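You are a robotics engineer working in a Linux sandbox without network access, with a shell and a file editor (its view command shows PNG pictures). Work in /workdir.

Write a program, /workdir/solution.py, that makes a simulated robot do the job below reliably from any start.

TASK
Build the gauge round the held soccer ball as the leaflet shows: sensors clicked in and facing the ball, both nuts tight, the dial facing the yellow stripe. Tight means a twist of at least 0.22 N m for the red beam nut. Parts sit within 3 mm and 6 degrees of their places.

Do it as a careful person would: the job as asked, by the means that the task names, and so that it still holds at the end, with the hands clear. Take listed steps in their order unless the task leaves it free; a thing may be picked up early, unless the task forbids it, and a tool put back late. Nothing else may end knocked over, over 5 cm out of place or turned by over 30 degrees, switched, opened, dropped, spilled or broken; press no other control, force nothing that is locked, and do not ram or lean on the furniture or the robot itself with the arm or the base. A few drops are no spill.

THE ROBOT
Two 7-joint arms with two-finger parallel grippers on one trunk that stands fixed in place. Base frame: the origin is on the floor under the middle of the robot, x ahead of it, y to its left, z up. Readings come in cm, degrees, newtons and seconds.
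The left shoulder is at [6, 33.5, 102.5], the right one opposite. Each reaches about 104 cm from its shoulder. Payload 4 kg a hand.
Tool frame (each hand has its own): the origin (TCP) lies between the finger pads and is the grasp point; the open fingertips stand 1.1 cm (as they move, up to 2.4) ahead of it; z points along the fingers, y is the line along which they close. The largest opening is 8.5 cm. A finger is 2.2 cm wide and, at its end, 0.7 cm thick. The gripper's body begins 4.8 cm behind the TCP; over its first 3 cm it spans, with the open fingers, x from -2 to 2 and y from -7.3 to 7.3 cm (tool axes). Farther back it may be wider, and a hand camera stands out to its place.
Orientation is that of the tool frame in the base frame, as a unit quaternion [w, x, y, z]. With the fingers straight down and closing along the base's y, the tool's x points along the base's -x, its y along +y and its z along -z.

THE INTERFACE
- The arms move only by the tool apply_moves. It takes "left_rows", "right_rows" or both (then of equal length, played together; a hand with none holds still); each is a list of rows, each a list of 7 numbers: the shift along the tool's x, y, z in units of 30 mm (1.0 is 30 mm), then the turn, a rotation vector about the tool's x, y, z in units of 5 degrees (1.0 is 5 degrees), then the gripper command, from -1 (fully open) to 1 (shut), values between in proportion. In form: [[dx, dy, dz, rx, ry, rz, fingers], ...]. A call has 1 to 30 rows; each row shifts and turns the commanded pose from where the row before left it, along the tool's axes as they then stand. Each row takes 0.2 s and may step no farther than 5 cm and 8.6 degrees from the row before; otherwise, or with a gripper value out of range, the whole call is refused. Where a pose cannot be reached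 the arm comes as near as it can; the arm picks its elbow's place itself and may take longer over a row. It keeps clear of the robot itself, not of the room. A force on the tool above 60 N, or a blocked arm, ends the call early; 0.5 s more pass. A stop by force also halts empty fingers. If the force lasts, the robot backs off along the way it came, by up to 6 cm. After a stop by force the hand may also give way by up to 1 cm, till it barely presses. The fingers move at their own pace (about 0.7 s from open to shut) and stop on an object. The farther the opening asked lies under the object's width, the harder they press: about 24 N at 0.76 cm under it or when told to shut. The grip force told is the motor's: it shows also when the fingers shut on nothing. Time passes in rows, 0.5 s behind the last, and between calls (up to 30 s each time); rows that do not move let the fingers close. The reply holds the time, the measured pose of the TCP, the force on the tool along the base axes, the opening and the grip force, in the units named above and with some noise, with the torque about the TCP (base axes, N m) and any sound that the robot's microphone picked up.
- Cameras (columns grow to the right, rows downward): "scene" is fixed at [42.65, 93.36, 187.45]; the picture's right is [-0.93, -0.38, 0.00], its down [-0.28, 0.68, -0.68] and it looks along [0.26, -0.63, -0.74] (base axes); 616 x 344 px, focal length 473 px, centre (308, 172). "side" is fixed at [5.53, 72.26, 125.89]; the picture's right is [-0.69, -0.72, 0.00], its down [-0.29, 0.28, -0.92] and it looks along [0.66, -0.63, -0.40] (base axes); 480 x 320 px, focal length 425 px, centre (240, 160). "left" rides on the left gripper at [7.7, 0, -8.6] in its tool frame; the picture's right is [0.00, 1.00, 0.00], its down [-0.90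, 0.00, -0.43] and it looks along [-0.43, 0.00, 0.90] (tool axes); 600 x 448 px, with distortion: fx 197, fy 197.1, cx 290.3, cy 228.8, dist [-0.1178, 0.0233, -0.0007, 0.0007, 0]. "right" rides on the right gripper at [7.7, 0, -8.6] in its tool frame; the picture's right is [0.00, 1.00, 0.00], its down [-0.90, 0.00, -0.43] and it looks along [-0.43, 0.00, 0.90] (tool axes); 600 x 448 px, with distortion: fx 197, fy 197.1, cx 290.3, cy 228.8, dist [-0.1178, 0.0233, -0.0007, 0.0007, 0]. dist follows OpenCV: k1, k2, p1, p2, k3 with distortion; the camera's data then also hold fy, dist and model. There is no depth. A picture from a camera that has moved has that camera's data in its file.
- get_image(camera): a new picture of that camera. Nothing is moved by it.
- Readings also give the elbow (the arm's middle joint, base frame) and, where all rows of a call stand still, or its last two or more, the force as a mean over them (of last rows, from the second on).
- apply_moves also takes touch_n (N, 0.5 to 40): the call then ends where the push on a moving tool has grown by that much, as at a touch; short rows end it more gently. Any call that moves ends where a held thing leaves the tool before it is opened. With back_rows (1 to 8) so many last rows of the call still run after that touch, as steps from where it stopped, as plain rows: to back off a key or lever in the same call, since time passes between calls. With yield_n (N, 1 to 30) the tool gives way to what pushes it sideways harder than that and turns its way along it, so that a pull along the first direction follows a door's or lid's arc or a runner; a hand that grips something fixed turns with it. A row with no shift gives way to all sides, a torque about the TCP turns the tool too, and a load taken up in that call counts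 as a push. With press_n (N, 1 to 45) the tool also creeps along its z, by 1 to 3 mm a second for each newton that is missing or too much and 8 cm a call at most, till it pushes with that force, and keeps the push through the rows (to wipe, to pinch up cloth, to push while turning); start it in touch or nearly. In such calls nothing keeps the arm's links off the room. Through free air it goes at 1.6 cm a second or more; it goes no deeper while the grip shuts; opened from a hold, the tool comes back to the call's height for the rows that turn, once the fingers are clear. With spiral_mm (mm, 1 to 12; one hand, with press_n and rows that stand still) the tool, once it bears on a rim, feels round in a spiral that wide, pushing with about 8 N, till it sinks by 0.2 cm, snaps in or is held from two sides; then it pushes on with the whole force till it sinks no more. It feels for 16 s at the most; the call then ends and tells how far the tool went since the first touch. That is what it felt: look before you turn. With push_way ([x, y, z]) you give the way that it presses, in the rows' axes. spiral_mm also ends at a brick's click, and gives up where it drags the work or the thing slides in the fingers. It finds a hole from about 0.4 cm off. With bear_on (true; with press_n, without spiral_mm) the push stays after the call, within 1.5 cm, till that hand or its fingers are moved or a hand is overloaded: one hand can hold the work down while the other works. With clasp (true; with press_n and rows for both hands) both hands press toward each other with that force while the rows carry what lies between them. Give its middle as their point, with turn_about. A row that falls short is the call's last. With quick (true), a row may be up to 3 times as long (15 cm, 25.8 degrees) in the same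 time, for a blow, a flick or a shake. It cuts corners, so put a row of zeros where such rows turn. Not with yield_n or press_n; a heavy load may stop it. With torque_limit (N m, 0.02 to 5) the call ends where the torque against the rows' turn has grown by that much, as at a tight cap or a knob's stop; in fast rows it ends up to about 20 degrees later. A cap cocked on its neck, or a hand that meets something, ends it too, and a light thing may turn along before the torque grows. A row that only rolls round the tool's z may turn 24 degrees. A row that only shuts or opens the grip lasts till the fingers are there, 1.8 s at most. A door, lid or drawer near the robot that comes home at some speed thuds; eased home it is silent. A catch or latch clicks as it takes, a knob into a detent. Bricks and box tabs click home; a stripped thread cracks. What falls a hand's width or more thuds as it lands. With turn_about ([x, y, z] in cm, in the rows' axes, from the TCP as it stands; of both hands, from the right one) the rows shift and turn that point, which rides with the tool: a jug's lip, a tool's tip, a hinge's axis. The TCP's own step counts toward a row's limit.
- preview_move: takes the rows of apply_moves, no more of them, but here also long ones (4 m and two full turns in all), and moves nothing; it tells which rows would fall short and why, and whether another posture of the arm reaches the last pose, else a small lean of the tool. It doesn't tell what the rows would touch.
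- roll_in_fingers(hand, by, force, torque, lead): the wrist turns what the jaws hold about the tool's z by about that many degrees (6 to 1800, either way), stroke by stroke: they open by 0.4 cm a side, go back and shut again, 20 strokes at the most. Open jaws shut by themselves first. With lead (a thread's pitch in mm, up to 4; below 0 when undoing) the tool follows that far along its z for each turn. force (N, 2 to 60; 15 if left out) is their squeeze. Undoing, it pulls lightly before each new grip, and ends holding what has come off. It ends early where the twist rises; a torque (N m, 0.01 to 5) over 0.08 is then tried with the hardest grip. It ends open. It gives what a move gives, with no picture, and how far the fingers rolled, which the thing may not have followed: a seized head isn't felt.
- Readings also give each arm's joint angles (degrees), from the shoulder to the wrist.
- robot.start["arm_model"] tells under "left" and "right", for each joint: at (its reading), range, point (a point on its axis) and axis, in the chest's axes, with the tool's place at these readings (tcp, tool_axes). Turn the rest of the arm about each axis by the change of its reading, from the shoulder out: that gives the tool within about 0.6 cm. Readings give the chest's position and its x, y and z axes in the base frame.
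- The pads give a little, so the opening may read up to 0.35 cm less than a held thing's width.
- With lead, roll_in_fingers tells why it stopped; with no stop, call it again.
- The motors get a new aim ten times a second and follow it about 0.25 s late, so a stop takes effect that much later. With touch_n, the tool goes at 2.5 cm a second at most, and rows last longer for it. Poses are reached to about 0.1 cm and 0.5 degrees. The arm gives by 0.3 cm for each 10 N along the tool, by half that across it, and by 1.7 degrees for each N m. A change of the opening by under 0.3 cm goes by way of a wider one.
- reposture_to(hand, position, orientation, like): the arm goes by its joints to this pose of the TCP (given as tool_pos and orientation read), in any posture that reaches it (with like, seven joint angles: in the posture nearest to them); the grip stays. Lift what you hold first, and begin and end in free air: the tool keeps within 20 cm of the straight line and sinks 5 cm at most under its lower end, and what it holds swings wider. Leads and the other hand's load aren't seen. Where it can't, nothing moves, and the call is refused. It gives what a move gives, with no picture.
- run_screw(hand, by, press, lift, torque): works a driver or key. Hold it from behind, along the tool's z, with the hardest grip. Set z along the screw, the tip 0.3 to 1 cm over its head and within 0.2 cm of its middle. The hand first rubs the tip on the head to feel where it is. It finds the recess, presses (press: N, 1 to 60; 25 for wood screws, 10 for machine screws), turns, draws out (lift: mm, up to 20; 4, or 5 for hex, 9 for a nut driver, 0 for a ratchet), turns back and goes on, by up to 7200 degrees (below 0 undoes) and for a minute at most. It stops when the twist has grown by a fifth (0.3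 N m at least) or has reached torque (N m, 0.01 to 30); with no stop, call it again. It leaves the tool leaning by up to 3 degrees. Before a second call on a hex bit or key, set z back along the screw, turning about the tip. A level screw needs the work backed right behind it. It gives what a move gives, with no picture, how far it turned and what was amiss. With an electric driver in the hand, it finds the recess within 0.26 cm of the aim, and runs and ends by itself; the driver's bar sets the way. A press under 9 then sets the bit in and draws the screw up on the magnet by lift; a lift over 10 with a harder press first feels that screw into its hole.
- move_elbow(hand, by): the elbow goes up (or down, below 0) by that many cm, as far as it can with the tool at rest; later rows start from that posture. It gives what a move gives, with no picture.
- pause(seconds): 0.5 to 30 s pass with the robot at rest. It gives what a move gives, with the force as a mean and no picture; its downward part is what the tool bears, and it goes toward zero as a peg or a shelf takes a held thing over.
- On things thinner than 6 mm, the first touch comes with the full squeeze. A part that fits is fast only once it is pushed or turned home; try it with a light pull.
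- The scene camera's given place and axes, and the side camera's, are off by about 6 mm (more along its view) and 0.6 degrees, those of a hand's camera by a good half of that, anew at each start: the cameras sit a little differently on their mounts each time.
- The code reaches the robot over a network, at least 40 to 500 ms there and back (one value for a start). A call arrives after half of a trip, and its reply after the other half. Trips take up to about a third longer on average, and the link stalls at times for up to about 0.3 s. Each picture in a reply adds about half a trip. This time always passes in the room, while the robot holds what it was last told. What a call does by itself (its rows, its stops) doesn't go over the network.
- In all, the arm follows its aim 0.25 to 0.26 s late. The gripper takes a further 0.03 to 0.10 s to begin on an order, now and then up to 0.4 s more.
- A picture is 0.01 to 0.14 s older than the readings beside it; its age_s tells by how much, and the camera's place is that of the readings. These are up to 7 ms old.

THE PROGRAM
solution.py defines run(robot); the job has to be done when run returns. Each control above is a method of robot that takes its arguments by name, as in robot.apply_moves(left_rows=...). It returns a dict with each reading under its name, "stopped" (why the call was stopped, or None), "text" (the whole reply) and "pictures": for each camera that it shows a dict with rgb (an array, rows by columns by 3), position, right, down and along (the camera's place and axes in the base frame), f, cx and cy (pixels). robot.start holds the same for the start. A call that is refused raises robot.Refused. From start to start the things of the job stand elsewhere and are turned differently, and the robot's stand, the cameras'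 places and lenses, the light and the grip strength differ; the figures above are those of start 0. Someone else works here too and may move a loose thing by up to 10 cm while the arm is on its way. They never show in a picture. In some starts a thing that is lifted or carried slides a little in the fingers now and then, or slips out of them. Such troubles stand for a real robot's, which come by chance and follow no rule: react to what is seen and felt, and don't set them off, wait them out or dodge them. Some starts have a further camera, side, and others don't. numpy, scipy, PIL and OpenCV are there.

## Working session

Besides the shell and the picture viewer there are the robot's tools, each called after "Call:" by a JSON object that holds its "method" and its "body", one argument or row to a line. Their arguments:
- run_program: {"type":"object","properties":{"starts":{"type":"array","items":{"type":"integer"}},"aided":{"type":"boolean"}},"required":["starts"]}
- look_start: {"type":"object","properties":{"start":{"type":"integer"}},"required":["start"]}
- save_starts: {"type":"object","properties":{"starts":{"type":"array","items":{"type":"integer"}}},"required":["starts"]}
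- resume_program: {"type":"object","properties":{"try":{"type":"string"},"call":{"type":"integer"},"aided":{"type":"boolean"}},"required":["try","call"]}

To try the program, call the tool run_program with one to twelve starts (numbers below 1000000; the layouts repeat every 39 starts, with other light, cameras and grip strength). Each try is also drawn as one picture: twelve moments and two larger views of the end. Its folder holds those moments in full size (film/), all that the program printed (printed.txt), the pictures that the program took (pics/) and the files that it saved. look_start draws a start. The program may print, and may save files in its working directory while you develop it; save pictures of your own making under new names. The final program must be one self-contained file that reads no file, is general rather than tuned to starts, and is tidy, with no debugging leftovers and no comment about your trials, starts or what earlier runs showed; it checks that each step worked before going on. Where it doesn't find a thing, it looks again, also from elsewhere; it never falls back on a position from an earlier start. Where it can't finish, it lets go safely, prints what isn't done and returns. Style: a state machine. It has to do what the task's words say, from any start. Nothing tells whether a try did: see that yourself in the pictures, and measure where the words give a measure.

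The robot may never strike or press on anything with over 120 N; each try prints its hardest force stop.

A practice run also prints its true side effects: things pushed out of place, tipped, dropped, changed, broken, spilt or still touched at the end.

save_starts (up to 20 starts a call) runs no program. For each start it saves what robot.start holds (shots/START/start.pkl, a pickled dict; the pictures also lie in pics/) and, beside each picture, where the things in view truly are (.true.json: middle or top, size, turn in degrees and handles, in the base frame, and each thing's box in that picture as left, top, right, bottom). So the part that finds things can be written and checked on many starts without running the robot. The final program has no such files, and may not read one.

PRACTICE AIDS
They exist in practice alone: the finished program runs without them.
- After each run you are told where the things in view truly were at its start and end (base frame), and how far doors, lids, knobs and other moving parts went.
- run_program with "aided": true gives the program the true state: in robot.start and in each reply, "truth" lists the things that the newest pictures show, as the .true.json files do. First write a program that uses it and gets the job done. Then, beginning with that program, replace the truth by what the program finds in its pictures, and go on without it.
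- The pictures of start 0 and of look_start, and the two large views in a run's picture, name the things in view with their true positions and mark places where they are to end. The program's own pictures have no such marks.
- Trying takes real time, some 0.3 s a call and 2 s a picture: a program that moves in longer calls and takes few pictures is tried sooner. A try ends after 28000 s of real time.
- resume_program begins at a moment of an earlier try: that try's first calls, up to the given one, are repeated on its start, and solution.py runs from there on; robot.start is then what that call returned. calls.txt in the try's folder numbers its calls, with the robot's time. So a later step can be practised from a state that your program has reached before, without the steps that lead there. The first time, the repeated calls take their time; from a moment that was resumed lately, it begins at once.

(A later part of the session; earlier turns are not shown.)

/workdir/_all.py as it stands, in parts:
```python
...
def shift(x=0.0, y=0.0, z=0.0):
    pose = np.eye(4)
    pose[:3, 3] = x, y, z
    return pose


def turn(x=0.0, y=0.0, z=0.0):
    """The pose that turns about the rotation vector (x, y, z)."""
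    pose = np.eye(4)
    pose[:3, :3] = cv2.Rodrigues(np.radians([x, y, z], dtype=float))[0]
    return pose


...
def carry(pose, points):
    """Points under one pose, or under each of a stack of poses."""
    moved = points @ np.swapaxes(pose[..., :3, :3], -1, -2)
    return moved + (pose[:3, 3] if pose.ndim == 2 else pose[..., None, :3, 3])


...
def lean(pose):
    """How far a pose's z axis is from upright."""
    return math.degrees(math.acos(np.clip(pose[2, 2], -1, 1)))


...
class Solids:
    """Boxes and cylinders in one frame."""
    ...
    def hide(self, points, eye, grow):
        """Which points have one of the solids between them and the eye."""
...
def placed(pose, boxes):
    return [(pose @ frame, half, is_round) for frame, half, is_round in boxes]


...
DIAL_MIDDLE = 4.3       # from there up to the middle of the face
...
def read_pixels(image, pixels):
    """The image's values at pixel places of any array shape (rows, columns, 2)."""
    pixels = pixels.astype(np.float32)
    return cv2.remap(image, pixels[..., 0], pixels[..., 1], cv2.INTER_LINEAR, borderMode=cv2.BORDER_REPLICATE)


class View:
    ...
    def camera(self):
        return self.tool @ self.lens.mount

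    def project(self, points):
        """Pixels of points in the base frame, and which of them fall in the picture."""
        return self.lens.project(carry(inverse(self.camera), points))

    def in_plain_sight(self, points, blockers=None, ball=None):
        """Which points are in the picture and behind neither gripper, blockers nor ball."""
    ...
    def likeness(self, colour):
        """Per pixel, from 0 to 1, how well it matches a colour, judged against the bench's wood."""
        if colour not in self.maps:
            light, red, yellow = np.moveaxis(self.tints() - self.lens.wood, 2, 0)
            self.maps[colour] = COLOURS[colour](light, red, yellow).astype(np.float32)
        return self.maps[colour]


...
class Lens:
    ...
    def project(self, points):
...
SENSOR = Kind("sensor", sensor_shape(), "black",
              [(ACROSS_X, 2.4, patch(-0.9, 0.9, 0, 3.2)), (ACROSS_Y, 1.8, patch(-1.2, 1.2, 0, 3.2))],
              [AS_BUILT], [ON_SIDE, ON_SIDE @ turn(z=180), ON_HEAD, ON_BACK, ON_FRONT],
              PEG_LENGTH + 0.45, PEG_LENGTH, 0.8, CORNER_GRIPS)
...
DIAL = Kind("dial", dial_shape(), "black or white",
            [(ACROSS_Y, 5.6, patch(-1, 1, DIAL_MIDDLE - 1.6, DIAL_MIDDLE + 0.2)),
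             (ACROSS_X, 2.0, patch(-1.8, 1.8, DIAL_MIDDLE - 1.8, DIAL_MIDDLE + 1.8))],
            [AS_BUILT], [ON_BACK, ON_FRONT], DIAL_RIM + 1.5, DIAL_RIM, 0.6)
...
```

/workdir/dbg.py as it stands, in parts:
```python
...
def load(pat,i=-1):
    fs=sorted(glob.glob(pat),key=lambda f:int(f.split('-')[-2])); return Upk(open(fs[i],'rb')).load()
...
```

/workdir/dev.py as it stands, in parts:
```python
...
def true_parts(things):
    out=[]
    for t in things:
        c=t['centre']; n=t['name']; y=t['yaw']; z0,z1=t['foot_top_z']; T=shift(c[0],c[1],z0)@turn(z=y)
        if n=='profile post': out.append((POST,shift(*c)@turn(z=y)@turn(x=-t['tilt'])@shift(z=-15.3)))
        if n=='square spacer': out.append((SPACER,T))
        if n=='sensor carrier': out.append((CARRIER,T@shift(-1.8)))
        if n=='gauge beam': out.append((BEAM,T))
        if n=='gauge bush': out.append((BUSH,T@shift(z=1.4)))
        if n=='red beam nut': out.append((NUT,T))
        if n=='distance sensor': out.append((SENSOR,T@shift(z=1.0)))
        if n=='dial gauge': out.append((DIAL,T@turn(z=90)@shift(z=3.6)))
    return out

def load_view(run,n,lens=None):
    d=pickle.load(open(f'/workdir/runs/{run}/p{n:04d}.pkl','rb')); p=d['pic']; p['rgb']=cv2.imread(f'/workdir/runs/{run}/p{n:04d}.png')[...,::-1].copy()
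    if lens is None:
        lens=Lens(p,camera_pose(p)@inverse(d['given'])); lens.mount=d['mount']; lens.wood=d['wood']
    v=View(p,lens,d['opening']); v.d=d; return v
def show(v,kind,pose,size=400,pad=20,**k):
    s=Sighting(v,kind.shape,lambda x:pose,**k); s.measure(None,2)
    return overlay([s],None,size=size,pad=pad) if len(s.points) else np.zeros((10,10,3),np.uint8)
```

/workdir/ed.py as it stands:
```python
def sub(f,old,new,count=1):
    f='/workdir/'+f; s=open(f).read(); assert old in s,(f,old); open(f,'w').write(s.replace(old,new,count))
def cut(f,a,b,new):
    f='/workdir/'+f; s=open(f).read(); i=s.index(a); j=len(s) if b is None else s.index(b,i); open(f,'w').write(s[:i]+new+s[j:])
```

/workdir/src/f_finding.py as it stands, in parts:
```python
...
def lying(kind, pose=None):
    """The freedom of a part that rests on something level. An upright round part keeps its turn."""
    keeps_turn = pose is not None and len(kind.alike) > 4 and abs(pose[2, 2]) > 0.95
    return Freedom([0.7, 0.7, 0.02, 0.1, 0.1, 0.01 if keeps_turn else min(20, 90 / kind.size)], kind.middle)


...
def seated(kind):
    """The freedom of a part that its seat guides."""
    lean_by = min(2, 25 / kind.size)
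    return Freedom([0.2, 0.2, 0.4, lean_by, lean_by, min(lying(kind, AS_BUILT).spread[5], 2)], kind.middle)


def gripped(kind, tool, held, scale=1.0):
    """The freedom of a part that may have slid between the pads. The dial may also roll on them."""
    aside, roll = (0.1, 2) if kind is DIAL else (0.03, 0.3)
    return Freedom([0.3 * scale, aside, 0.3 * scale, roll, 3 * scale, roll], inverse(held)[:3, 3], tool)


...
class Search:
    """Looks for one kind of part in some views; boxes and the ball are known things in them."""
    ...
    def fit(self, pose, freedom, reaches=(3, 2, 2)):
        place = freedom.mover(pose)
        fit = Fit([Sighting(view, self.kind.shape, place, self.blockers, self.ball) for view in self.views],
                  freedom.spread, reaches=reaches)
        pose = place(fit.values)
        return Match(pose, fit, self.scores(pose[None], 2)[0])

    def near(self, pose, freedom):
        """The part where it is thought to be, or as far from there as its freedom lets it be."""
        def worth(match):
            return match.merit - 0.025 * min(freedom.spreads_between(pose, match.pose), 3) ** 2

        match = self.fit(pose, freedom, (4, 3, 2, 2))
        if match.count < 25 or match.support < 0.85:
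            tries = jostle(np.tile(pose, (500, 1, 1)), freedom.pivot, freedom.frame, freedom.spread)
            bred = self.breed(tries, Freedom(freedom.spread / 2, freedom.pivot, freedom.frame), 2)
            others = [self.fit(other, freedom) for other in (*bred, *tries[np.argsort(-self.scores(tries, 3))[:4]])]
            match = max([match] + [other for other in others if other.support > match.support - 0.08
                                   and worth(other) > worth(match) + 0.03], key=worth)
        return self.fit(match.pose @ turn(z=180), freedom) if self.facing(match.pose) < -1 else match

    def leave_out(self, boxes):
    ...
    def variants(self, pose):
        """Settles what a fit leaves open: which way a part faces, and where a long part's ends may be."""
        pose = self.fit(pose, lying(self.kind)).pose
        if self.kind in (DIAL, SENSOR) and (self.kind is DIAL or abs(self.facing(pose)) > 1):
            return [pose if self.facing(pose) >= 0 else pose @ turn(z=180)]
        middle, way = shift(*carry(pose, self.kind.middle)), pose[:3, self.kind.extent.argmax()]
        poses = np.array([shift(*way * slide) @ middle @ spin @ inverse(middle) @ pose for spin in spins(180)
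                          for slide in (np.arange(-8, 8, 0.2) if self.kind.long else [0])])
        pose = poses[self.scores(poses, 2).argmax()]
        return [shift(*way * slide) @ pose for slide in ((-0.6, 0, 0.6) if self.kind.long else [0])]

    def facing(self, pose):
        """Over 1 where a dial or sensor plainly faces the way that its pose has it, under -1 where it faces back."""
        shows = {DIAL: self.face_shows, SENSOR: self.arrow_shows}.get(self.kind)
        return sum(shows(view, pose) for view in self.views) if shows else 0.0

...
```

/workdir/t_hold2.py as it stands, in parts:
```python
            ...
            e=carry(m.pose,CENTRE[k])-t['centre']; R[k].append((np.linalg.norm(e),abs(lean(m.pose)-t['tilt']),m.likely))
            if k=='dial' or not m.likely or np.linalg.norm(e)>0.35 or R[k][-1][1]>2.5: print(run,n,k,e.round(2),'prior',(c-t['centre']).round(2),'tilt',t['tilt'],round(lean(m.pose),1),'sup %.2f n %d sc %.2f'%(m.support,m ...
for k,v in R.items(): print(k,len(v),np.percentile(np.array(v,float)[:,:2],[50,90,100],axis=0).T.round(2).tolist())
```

```bash
cd /workdir && export OPENBLAS_NUM_THREADS=1 && cat > e1.py <<'E'
from ed import *
sub('src/f_finding.py','''        return self.fit(match.pose @ turn(z=180), freedom) if self.facing(match.pose) < -1 else match
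''','''        if self.facing(match.pose) < -1:
            match = self.fit(match.pose @ turn(z=180), freedom)
        return self.fit(self.rolled(match.pose, 30), freedom) if self.kind is DIAL else match
''')
sub('src/f_finding.py','''        if self.kind in (DIAL, SENSOR) and''','''        if self.kind is DIAL and lean(pose) > 45:
            pose = self.rolled(pose, 180)
        if self.kind in (DIAL, SENSOR) and''')
sub('src/f_finding.py','''    def facing(self, pose):''','''    def rolled(self, dial, most):
        """The dial turned in its round case, by most or less, so that its pale knob and stem lie where they show."""
        poses = np.array([dial @ shift(z=DIAL_MIDDLE) @ turn(x=roll) @ shift(z=-DIAL_MIDDLE) for roll in np.arange(-most, most, 0.5)])
        heights, across = (-3, -2, -1, 0.5, DIAL_MIDDLE + 3.5, DIAL_MIDDLE + 3.85), (-0.75, -0.25, 0, 0.25, 0.75)
        points = carry(poses, np.array([[0, y, z] for z in heights for y in across])).reshape(-1, 3)
        case, scores = Solids(placed(dial, DIAL.shape.boxes[:1])), np.zeros(len(poses))
        for view in self.views:
            seen = view.in_plain_sight(points, self.blockers, self.ball) & ~case.hide(points, view.camera[:3, 3], 0.0)
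            pale = read_pixels(view.likeness("pale"), view.project(points)[0][None]).reshape(len(poses), -1, len(across))
            scores += (pale @ [-0.5, 1 / 3, 1 / 3, 1 / 3, -0.5] * seen.reshape(pale.shape).all(2)).sum(1)
        return poses[np.convolve(scores, np.hanning(11), "same").argmax()] if scores.max() > 0.6 else dial

    def facing(self, pose):''')
E
python3 e1.py && cat > t3.py <<'E'
from dev import *
import re
for f in sorted(glob.glob('runs/0[12][0-9]_start*/m*.pkl')):
    run=f.split('/')[1]; n=int(f[-8:-4])
    if run<'018': continue
    d=pickle.load(open(f.replace('/m0','/p0'),'rb'))
    if not d['tag'].startswith('dial') or not d['truth']: continue
    v=load_view(run,n); m=pickle.load(open(f,'rb'))
    T=d['truth']; T=T['things'] if isinstance(T,dict) else T
    t=[t for t in T if t['name']=='dial gauge']
    if not t: continue
    t=t[0]; s=Search([v],DIAL,[],None)
    if 'put' in d['tag']: fr=gripped(DIAL,v.tool,d['held'])
    elif 'inspect' in d['tag']: fr=seated(DIAL)
    else: fr=lying(DIAL,m['prior'])
    a=s.near(m['prior'],fr)
    c=lambda p:(carry(p,np.array([0,0,2.3]))-t['centre']).round(2)
    print(run,n,d['tag'][5:],'old',c(m['pose']),'%.0f'%lean(m['pose']),'new',c(a.pose),'%.1f'%lean(a.pose),'true',t['tilt'],'sup %.2f'%a.support)
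E
python3 t3.py
```

```text
019_start0 604 approach old [0.01 0.04 0.12] 0 new [-0.01 -0.04  0.13] 0.5 true 1 sup 0.69
019_start0 606 pick old [ 0.01 -0.01  0.13] 0 new [ 0.02 -0.04  0.13] 0.4 true 1 sup 0.64
019_start0 610 put old [ 0.12 -0.02  0.21] 0 new [ 0.1  -0.01 -0.09] 0.7 true 1 sup 0.96
019_start0 617 inspect old [-0.12 -0.03  0.8 ] 1 new [ 0.34  0.18 -0.4 ] 3.0 true 0 sup 0.89
019_start0 692 approach old [-20.77  32.69 -25.28] 0 new [-21.49  31.38 -25.28] 0.1 true 0 sup 0.42
019_start0 732 approach old [-20.81  34.77 -25.34] 0 new [-21.12  32.71 -25.33] 0.1 true 0 sup 0.31
019_start0 774 approach old [-20.65  32.38 -25.27] 0 new [-20.66  32.68 -25.27] 0.1 true 0 sup 0.36
019_start0 816 approach old [-20.66  32.48 -25.32] 0 new [-20.46  32.46 -25.32] 0.1 true 0 sup 0.20
019_start0 867 approach old [-20.84  34.18 -26.49] 0 new [-20.83  34.63 -26.49] 0.1 true 0 sup 0.46
020_start12 514 approach old [ 0.01 -0.23  0.11] 0 new [ 0.   -0.27  0.11] 0.5 true 1 sup 0.68
020_start12 516 pick old [-0.   -0.21  0.11] 0 new [ 0.01 -0.21  0.11] 0.5 true 1 sup 0.77
020_start12 520 put old [-0.39 -0.25 -1.12] 2 new [-0.29 -0.34 -0.63] 2.4 true 2 sup 0.79
020_start12 527 inspect old [-0.01 -0.   -0.28] 1 new [-0.01  0.01 -0.39] 1.2 true 0 sup 0.93
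020_start14 489 approach old [ 0.02 -0.13  0.12] 0 new [ 0.01 -0.12  0.12] 0.0 true 1 sup 0.85
020_start14 491 pick old [ 0.   -0.13  0.12] 0 new [-0.01 -0.1   0.12] 0.0 true 1 sup 0.73
020_start14 495 put old [ 0.76 -0.27 -0.9 ] 11 new [-0.11 -0.27  0.11] 1.6 true 3 sup 0.75
020_start14 497 carry_on old [ 0.84 -0.23 -1.32] 12 new [ 0.81  0.3  -0.98] 11.7 true 3 sup 0.56
020_start14 500 put old [ 0.59 -0.22 -1.41] 1 new [ 0.61 -0.34 -1.21] 0.9 true 12 sup 0.52
020_start14 508 inspect old [-32.17  -0.29  32.  ] 0 new [-31.65  -1.15  32.06] 23.5 true 90 sup 0.31
020_start15 539 approach old [0.31 0.09 0.07] 0 new [-0.21  0.03  0.08] 0.5 true 1 sup 0.76
020_start15 550 approach old [-0.17  0.1   0.06] 0 new [-0.18  0.09  0.06] 0.1 true 1 sup 0.80
020_start15 552 pick old [-0.18  0.09  0.06] 0 new [-0.18  0.06  0.06] 0.5 true 1 sup 0.57
020_start8 597 approach old [-0.13  0.03  0.11] 0 new [-0.14  0.02  0.09] 0.1 true 1 sup 0.76
020_start8 599 pick old [-0.15  0.05  0.11] 0 new [-0.15 -0.03  0.12] 3.5 true 1 sup 0.47
020_start8 603 put old [-0.07  0.01 -0.11] 1 new [-0.07 -0.08 -0.15] 2.3 true 1 sup 0.76
020_start8 610 inspect old [-0.1   0.16 -0.34] 1 new [-0.09  0.15 -0.41] 0.9 true 0 sup 0.95
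020_start9 574 approach old [-0.04 -0.18  0.1 ] 0 new [-0.04 -0.15  0.1 ] 0.5 true 1 sup 0.80
020_start9 576 pick old [-0.05 -0.22  0.1 ] 0 new [-0.05 -0.24  0.11] 0.1 true 1 sup 0.70
020_start9 580 put old [-0.08 -0.23  0.04] 0 new [-0.08 -0.18  0.02] 1.9 true 2 sup 0.85
020_start9 587 inspect old [ 0.25 -0.03 -0.32] 2 new [ 0.26 -0.03 -0.4 ] 2.3 true 0 sup 0.89
021_start16 590 approach old [-0.17  0.08  0.14] 0 new [-0.17  0.07  0.14] 0.4 true 1 sup 0.78
021_start16 592 pick old [-0.16  0.06  0.14] 0 new [-0.16  0.06  0.14] 0.4 true 1 sup 0.68
021_start16 596 put old [-0.1   0.02  0.01] 1 new [-0.1   0.02  0.01] 0.7 true 1 sup 0.79
021_start16 603 inspect old [ 0.06  0.18 -0.28] 2 new [ 0.06  0.19 -0.32] 1.8 true 0 sup 0.89
021_start17 613 approach old [ 0.06 -0.02  0.07] 0 new [0.07 0.01 0.08] 1.0 true 1 sup 0.92
021_start17 615 pick old [ 0.09 -0.03  0.07] 0 new [ 0.08 -0.14  0.09] 0.6 true 1 sup 0.61
021_start17 619 put old [ 0.1  -0.09  0.16] 2 new [ 0.09 -0.21  0.09] 2.4 true 3 sup 0.68
021_start17 626 inspect old [-0.    0.03 -0.19] 1 new [-0.    0.03 -0.23] 0.8 true 0 sup 0.96
021_start21 484 approach old [0.08 0.03 0.09] 0 new [0.08 0.01 0.09] 0.1 true 1 sup 0.74
021_start21 486 pick old [ 0.05 -0.02  0.1 ] 0 new [ 0.05 -0.09  0.1 ] 0.9 true 1 sup 0.76
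021_start21 490 put old [0.07 0.   0.16] 1 new [ 0.07 -0.02  0.14] 0.3 true 2 sup 0.82
021_start21 497 inspect old [ 0.22  0.11 -0.17] 2 new [ 0.23  0.11 -0.19] 1.8 true 0 sup 0.89
021_start22 632 approach old [-0.1   0.14  0.11] 0 new [-0.1   0.15  0.11] 0.4 true 1 sup 0.82
021_start22 634 pick old [-0.1   0.1   0.11] 0 new [-0.09  0.07  0.11] 0.6 true 1 sup 0.68
021_start22 638 put old [-0.09  0.1   0.  ] 1 new [-0.09  0.06 -0.01] 1.2 true 0 sup 0.79
021_start22 645 inspect old [-0.15  0.16 -0.22] 1 new [-0.14  0.16 -0.28] 1.0 true 0 sup 0.89
021_start23 562 approach old [-0.05 -0.15  0.11] 0 new [-0.06 -0.18  0.11] 0.5 true 1 sup 0.68
021_start23 564 pick old [-0.03 -0.15  0.11] 0 new [ 0.02 -0.16  0.11] 0.5 true 1 sup 0.43
021_start23 568 put old [ 0.02 -0.47 -0.01] 1 new [ 0.02 -0.19 -0.04] 8.4 true 8 sup 0.93
021_start23 606 inspect old [-26.91  12.93  31.88] 4 new [-26.62  11.97  31.64] 26.2 true 90 sup 0.31
```

```bash
cd /workdir && ls && wc -l src/*.py && cat src/d_motion.py
```

```text
__pycache__
_all.py
ball.py
build.py
cal.py
dbg.py
dev.py
devhead.py
devlog.py
e1.py
e2.py
ed.py
ex1.py
exlib.py
f0.txt
f1.txt
f2.txt
fake.py
fk.sh
fr.sh
ik.pkl
lg.py
mount005.pkl
mount005b.pkl
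noway.pkl
o.png
o1.png
pics
runs
shots
slips.py
sm.py
solution.py
src
src_bak21
start0
sum26.sh
t1.py
t10.py
t11.py
t12.py
t13.py
t14.py
t15.py
t16.py
t17.py
t18.py
t19.py
t2.py
t20.py
t21.py
t22.py
t23.py
t24.py
t25.py
t26.py
t27.py
t28.py
t29.py
t3.py
t30.py
t31.py
t4.py
t5.py
t6.py
t7.py
t8.py
t9.py
t_dial.py
t_face.py
t_hold.py
t_hold2.py
t_mv.py
t_rep.py
tools.py
v
x2.py
x3.py
   232 src/a_geometry.py
   160 src/b_parts.py
   246 src/c_vision.py
   301 src/d_motion.py
   324 src/e_grips.py
   347 src/f_finding.py
   111 src/f_model.py
   249 src/g_arm.py
   591 src/h_job.py
  2561 total


# --------------------------------------------------------------------------- keeping clear

BENCH_TOP = 74.0
BENCH_FRONT, BENCH_BACK, BENCH_RIGHT, BENCH_LEFT = 51.0, 96.0, -70.0, 50.0
BENCH = box(BENCH_FRONT, 130, BENCH_RIGHT, 150, 0, BENCH_TOP)
WALL = box(-50, 130, BENCH_RIGHT - 30, BENCH_RIGHT, 0, 250)
NEXT_TABLE = box(BENCH_FRONT, 130, BENCH_LEFT + 3, 150, BENCH_TOP, BENCH_TOP + 6)      # with the things on it
LEAFLET = shift(105.5, 25, 86) @ turn(y=30), np.array([1.5, 22, 16]), False
TRUNK = box(-20, 16, -45, 45, 0, 92)
FURNITURE = [BENCH, WALL, NEXT_TABLE, LEAFLET, TRUNK]
ROOMY = 3.0     # gaps are told up to this size


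class Room:
    """Everything that a moving arm has to keep clear of: boxes, cylinders and balls."""

    def __init__(self, boxes, balls):
        self.solids = [Solids([solid]) for solid in boxes]
        self.bounds = np.array([(pose[:3, 3], np.abs(pose[:3, :3]) @ half) for pose, half, _ in boxes])
        self.balls = np.reshape(balls, (-1, 4))

    def gaps(self, middles, radii):
        """For each set of balls, given as (sets, balls, 3), the smallest gap to anything."""
        points = middles.reshape(-1, 3)
        sizes = np.broadcast_to(radii, middles.shape[:2]).ravel()
        gaps = np.full(len(points), ROOMY)
        if not len(points):
            return gaps
        columns, span = np.ascontiguousarray(points.T), sizes + ROOMY
        low, high = (columns - span).min(1), (columns + span).max(1)

        def near(middle, half):
            if (middle + half < low).any() or (middle - half > high).any():
                return ()
            close = np.flatnonzero(np.abs(columns[1] - middle[1]) < half[1] + span)
            for axis in (2, 0):
                close = close[np.abs(columns[axis, close] - middle[axis]) < half[axis] + span[close]]
            return close

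        for solid, (middle, half) in zip(self.solids, self.bounds):
            close = near(middle, half)
            if len(close):
                gaps[close] = np.minimum(gaps[close], solid.distances(points[close])[0] - sizes[close])
        for ball in self.balls:
            close = near(ball[:3], np.full(3, ball[3]))
            if len(close):
                distances = np.linalg.norm(points[close] - ball[:3], axis=1)
                gaps[close] = np.minimum(gaps[close], distances - ball[3] - sizes[close])
        return gaps.reshape(middles.shape[:2]).min(1)

    def tool_gaps(self, tools, balls):
        return self.gaps(carry(tools, balls[:, :3]), balls[:, 3])


# --------------------------------------------------------------------------- an arm's joints

LINK_RADIUS = 7.0
LEAST_PLAY = np.array([3, 3, 3, 10, 3, 3, 3])      # what a path leaves each joint before its stop
EASES = np.array([np.ones(7), [2, 1.5, 0.8, 0.9, 0.9, 0.65, 1]])     # two guesses at which joints the robot likes to move
SWIVELS = np.radians([0, -15, 15, -30, 30, -45, 45, -62, 62, -80, 80])


def cross_matrix(axis):
    return np.cross(np.eye(3), axis)


def zyz_angles(rotations, sign):
    return np.stack([np.arctan2(sign * rotations[..., 1, 2], sign * rotations[..., 0, 2]),
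                     sign * np.arccos(np.clip(rotations[..., 2, 2], -1, 1)),
                     np.arctan2(sign * rotations[..., 2, 1], -sign * rotations[..., 2, 0])], -1)


class Chain:
    """One arm's kinematics. Postures are rows of seven joint angles."""

    def __init__(self, start, hand):
        model = start["arm_model"][hand]
        chest, tool = shift(*start["chest position"]), shift(*model["tcp"])
        chest[:3, :3], tool[:3, :3] = np.transpose(start["chest axes"]), np.transpose(model["tool_axes"])
        self.given, self.limits = np.array(model["at"]), np.array(model["range"])
        self.points = carry(chest, np.array(model["point"]))
        self.axes = unit(np.array(model["axis"]) @ chest[:3, :3].T)
        self.crosses = [cross_matrix(axis) for axis in self.axes]
        self.tool = chest @ tool
        tool, points, axes = (value[0] for value in self.forward(np.zeros((1, 7))))
        self.shoulder = np.r_[points[0, :2], points[1, 2]]
        self.upper, self.fore, self.hand = np.diff([points[1, 2], points[3, 2], points[5, 2], tool[2, 3]])
        self.signs, self.upright_tool = np.sign(axes[:, 1] + axes[:, 2]), np.round(tool[:3, :3])

    def forward(self, postures):
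        """The tool's pose, and a point on each joint's axis and its direction."""
        angles = np.radians(postures - self.given)[..., None, None]
        pose = np.tile(np.eye(4), (len(postures), 1, 1))
        step, points, axes = pose.copy(), [], []
        for i, (point, axis, cross) in enumerate(zip(self.points, self.axes, self.crosses)):
            points.append(pose[:, :3, :3] @ point + pose[:, :3, 3])
            axes.append(pose[:, :3, :3] @ axis)
            step[:, :3, :3] = np.eye(3) + np.sin(angles[:, i]) * cross + (1 - np.cos(angles[:, i])) * (cross @ cross)
            step[:, :3, 3] = point - step[:, :3, :3] @ point
            pose = pose @ step
        return pose @ self.tool, np.stack(points, 1), np.stack(axes, 1)

    def links(self, points):
        """Middles of balls along the upper arm and the forearm."""
        shoulder, elbow, wrist = points[:, 1:2], points[:, 3:4], points[:, 5:6]
        return np.concatenate([shoulder + (elbow - shoulder) * np.linspace(0.5, 1, 4)[:, None],
                               elbow + (wrist - elbow) * np.linspace(0.2, 1, 5)[:, None]], 1)

    def play(self, postures):
        """How far each joint is from its nearer stop."""
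        return np.minimum(postures - self.limits[:, 0], self.limits[:, 1] - postures)

    def strain(self, postures, least_play=LEAST_PLAY):
        """How awkward postures are: near a joint's stop, or with the elbow or the wrist straight."""
        play = self.play(postures)
        strain = (ramp(play, 25, 0) ** 2).sum(-1) + ramp(postures[..., 3], 40, 10) ** 2
        strain += 0.3 * ramp(np.abs(postures[..., 5]), 25, 0)
        return np.where((play > least_play).all(-1), strain, np.inf)

    def rough_postures(self, tools):
        """For each tool pose, postures with the elbow swung to several sides, and their strain."""
        line = tools[:, :3, 3] - self.hand * tools[:, :3, 2] - self.shoulder
        length = np.linalg.norm(line, axis=1)[:, None, None]
        way = unit(line)[:, None]
        bend = np.arccos(np.clip((length ** 2 - self.upper ** 2 - self.fore ** 2) / (2 * self.upper * self.fore), -1, 1))
        lift = np.arctan2(self.fore * np.sin(bend), self.upper + self.fore * np.cos(bend))
        up = unit(UP - way[..., 2:] * way)
        out = np.cos(SWIVELS)[:, None] * up + np.sin(SWIVELS)[:, None] * np.cross(up, way)
        hinge = np.cross(out, way)

        def link_axes(angle):
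            along = np.cos(angle) * way + np.sin(angle) * out
            return np.stack([np.cross(hinge, along), hinge, along], -1)

        upper = link_axes(lift)
        wrist = np.swapaxes(link_axes(lift - bend), -1, -2) @ (tools[:, None, :3, :3] @ self.upright_tool.T)
        arm = np.concatenate([zyz_angles(upper, 1), np.broadcast_to(bend, hinge[..., :1].shape)], -1)
        postures = np.concatenate([np.concatenate([arm, zyz_angles(wrist, sign)], -1) for sign in (1, -1)], 1)
        postures = np.degrees(postures * self.signs)
        elbows = self.shoulder + self.upper * upper[..., 2]
        swung = 0.5 * SWIVELS ** 2 + 2 * ramp(elbows[..., 1], BENCH_RIGHT + 20, BENCH_RIGHT + 8)
        return postures, self.strain(postures) + np.tile(swung, 2)

    def follow(self, postures, tool, rounds=3, ease=EASES[0]):
        """The postures after the least change that brings the tool to a pose, and whether it does."""
        for count in range(rounds + 1):
            now, points, axes = self.forward(postures)
            twist = np.cross(now[:, :3, :3], tool[..., :3, :3], axis=-2).sum(-1) / 2
            miss = np.c_[tool[..., :3, 3] - now[:, :3, 3], 30 * twist]
            if count == rounds:
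                return postures, np.abs(miss).max(1) < 0.15
            slopes = np.concatenate([np.cross(axes, now[:, None, :3, 3] - points), 30 * axes], 2) * ease[..., None]
            pull = np.linalg.solve(np.swapaxes(slopes, 1, 2) @ slopes + 0.5 * np.eye(6), miss[..., None])
            postures = postures + np.clip(ease * np.degrees(slopes @ pull)[..., 0], -20, 20)

    def trace(self, postures, tools, room=None):
        """Follows a row of tool poses: the postures at each, and the worst strain on the way.

        Where the second guess at the joints' shares leads to quite another posture, that one counts as well.
        """
        count, postures = len(postures), np.tile(postures, (2, 1))
        trail, worst, ease = [], np.zeros(2 * count), np.repeat(EASES, count, 0)
        least_play = np.minimum(self.play(postures) - 1, LEAST_PLAY)
        for tool in tools:
            postures, reached = self.follow(postures, tool, 3 if trail else 5, ease)
            strains = np.where(reached, self.strain(postures, least_play), np.inf)
            doubt = np.abs(postures[count:] - postures[:count]).max(1)
            strains[count:] = np.where(doubt > 45, strains[count:], 0) + 0.5 * ramp(doubt, 25, 70)
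            worst = np.maximum(worst, strains)
            trail.append(postures)
            if not np.isfinite(worst[:count]).any():
                break
        trail = np.array(trail)
        if room is not None and np.isfinite(worst).any():
            worst += self.crowding(trail, room)
        return trail[:, :count], worst.reshape(2, -1).max(0)

    def crowding(self, trail, room):
        """How near the links come to things along trails of postures; they may always leave a tight place."""
        links = self.links(self.forward(trail.reshape(-1, 7))[1])
        gaps = room.gaps(links, LINK_RADIUS).reshape(len(trail), -1)
        to_wall = links[:, 3, 1].reshape(len(trail), -1) - BENCH_RIGHT      # the elbow may swing farther than thought
        clear = (gaps > np.minimum(gaps[0] - 0.5, 0)) & (to_wall > np.minimum(to_wall[0] - 1, 10))
        return np.where(clear, 0.5 * ramp(gaps, ROOMY, 0) + 2 * ramp(to_wall, 20, 10), np.inf).max(0)


def along(tools, spacing=3.0):
    """The poses of a path with corners at the given poses, filled in at even steps."""
    filled = [tools[0]]
    for a, b in zip(tools, tools[1:]):
        distance, angle = apart(a, b)
        count = max(1, math.ceil(max(distance, angle / 4) / spacing))
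        filled += [between(a, b, (i + 1) / count) for i in range(count)]
    return np.array(filled)


def drop_risk(places):
    """How bad it would be to lose a load at these places: high up, off the bench or out of reach."""
    x, height = places[..., 0], np.maximum(places[..., 2] - BENCH_TOP - 5, 0)
    spread = 4 + 0.35 * height
    return height / 6 + 8 * ramp(x - spread, BENCH_FRONT, BENCH_FRONT - 8) + 8 * ramp(x + spread, BENCH_BACK, BENCH_BACK + 8)


def fewer(balls, slack=0.9):
    """The largest balls, without those that stand out little from them."""
    kept = balls[:0]
    for ball in balls[np.argsort(-balls[:, 3])]:
        if (np.linalg.norm(kept[:, :3] - ball[:3], axis=1) + ball[3] > kept[:, 3] + slack + 0.8).all():
            kept = np.r_[kept, [ball]]
    return kept


class Way:
    """Paths of a tool between two poses, straight from corner to corner.

    A corner is a place and how far the turn has got, counted as 1 cm for each TURN_RATE degrees.
    """

    TURN_RATE = 3.0

    def __init__(self, chain, room, balls, start, goal, loaded=False, long_turn=False):
        self.chain, self.room, self.balls, self.loaded = chain, room, balls, loaded
        self.poses = np.array([start, goal])
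        spin = rotation_vector(inverse(start) @ goal)
        self.axis, angle = unit(spin), np.linalg.norm(spin) - 360 * long_turn
        self.ends = np.array([[*start[:3, 3], 0], [*goal[:3, 3], angle / self.TURN_RATE]])

    def sample(self, corners, count):
        """For each set of corners: points at even steps, their tool poses and the path's length."""
        ends = np.broadcast_to(self.ends, (len(corners), 2, 4))
        corners = np.concatenate([ends[:, :1], corners, ends[:, 1:]], 1)
        legs = np.diff(corners, axis=1)
        lengths = np.linalg.norm(legs, axis=2) + 1e-6
        marks = lengths.sum(1)[:, None] * np.linspace(0, 1, count)
        done = np.clip((marks[:, :, None] - (lengths.cumsum(1) - lengths)[:, None]) / lengths[:, None], 0, 1)
        points = corners[:, :1] + done @ legs
        turns = Rotation.from_rotvec(np.outer(points[..., 3], self.axis * self.TURN_RATE), degrees=True)
        tools = np.tile(np.eye(4), (len(turns), 1, 1))
        tools[:, :3, :3], tools[:, :3, 3] = self.poses[0, :3, :3] @ turns.as_matrix(), points.reshape(-1, 4)[:, :3]
        return points, tools, lengths.sum(1)

    def shortfall(self, points, tools, balls, wanted):
        """The gaps on the way, and how far they fall under what is wanted; less is, near the ends."""
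        gaps = self.room.tool_gaps(tools, balls).reshape(points.shape[:2])
        away = np.linalg.norm(points[:, :, None] - self.ends, axis=3)
        least = (np.minimum(gaps[0, [0, -1]], wanted) - 0.15 + away * wanted / 14).min(2)
        return gaps, np.maximum(np.minimum(least, wanted) - gaps, 0)

    def costs(self, corners, balls):
        points, tools, lengths = self.sample(corners, 30)
        short = self.shortfall(points, tools, balls, ROOMY)[1]
        reach = np.linalg.norm(tools[:, :3, 3] - self.chain.hand * tools[:, :3, 2] - self.chain.shoulder, axis=1)
        longest = max(self.chain.upper + self.chain.fore - 4, reach[0], reach[29])
        short += (np.maximum(reach - longest, 0) + np.maximum(38 - reach, 0)).reshape(short.shape) / 2
        risk = drop_risk(points) if self.loaded else 0
        return lengths * (1 + risk + 12 * short).mean(1) + 40 * short.max(1) ** 2 * (1 + 2 * self.loaded)

    def best_corners(self, rounds=12, count=90):
        """Corners improved by trial, from coarse to fine; the best come first."""
        balls = fewer(self.balls)
        corners = np.linspace(*self.ends, 5)[None, 1:4]
        if not self.loaded and self.costs(corners, balls)[0] < 1.05 * np.linalg.norm(self.ends[1] - self.ends[0]) + 1:
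            return corners
        shares = np.sort(DICE.random((3 * count, 3, 4)) ** DICE.choice([0.3, 1, 3], (3 * count, 1, 4)), 1)
        chances = self.ends[0] + shares * (self.ends[1] - self.ends[0])
        chances += (DICE.normal([-7, 0, 5, 0], [9, 5, 9, 0], (3 * count, 1, 4)) * DICE.random((3 * count, 3, 1)) ** 0.3)
        corners = np.concatenate([corners, chances])
        for size in np.geomspace(9, 1.5, rounds):
            best = corners[np.argsort(self.costs(corners, balls))[:10]]
            steps = DICE.normal(0, size, (count, 3, 4)) * (DICE.random((count, 3, 4)) < 0.3)
            corners = np.concatenate([best, best[DICE.integers(10, size=count)] + steps])
        return best

    def rows(self):
        """The tool's poses row by row, slower where things are near; None if no way is clear."""
        for corners in self.best_corners()[:4, None]:
            length = self.sample(corners, 2)[2][0]
            points, tools, _ = self.sample(corners, 3 + int(length / 0.5))
            gaps, short = self.shortfall(points, tools, self.balls, 1.0)
            if not short.any():
                steps = np.abs(np.diff(points[0], axis=0))
                steps = np.maximum(np.linalg.norm(steps[:, :3], axis=1), steps[:, 3] * self.TURN_RATE / 1.6)
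                clock = np.cumsum(steps / np.clip(0.8 + gaps[0, 1:], 1, 2.6 if self.loaded else 3.8))
                return tools[1:][np.diff(np.floor(clock), append=np.inf) > 0]
        return None


def ways(chain, room, balls, start, goal, postures, onward=(), loaded=False):
    """Clear paths that an arm can follow from some of its postures, and then through onward.

    Gives each path's rows and the strain for each posture. The turn may go either way round.
    """
    for long_turn in (False, True)[:1 + (apart(start, goal)[1] > 70)]:
        way = Way(chain, room, balls, start, goal, loaded, long_turn)
        straight = way.sample(way.ends[None, :1], 3 + int(np.linalg.norm(way.ends[1] - way.ends[0]) / 3))[1]
        if np.isfinite(chain.trace(postures, [*straight, *onward])[1]).any() or not long_turn:
            rows = way.rows()
            if rows is not None:
                yield rows, chain.trace(postures, [*rows, *onward], room)[1]
```

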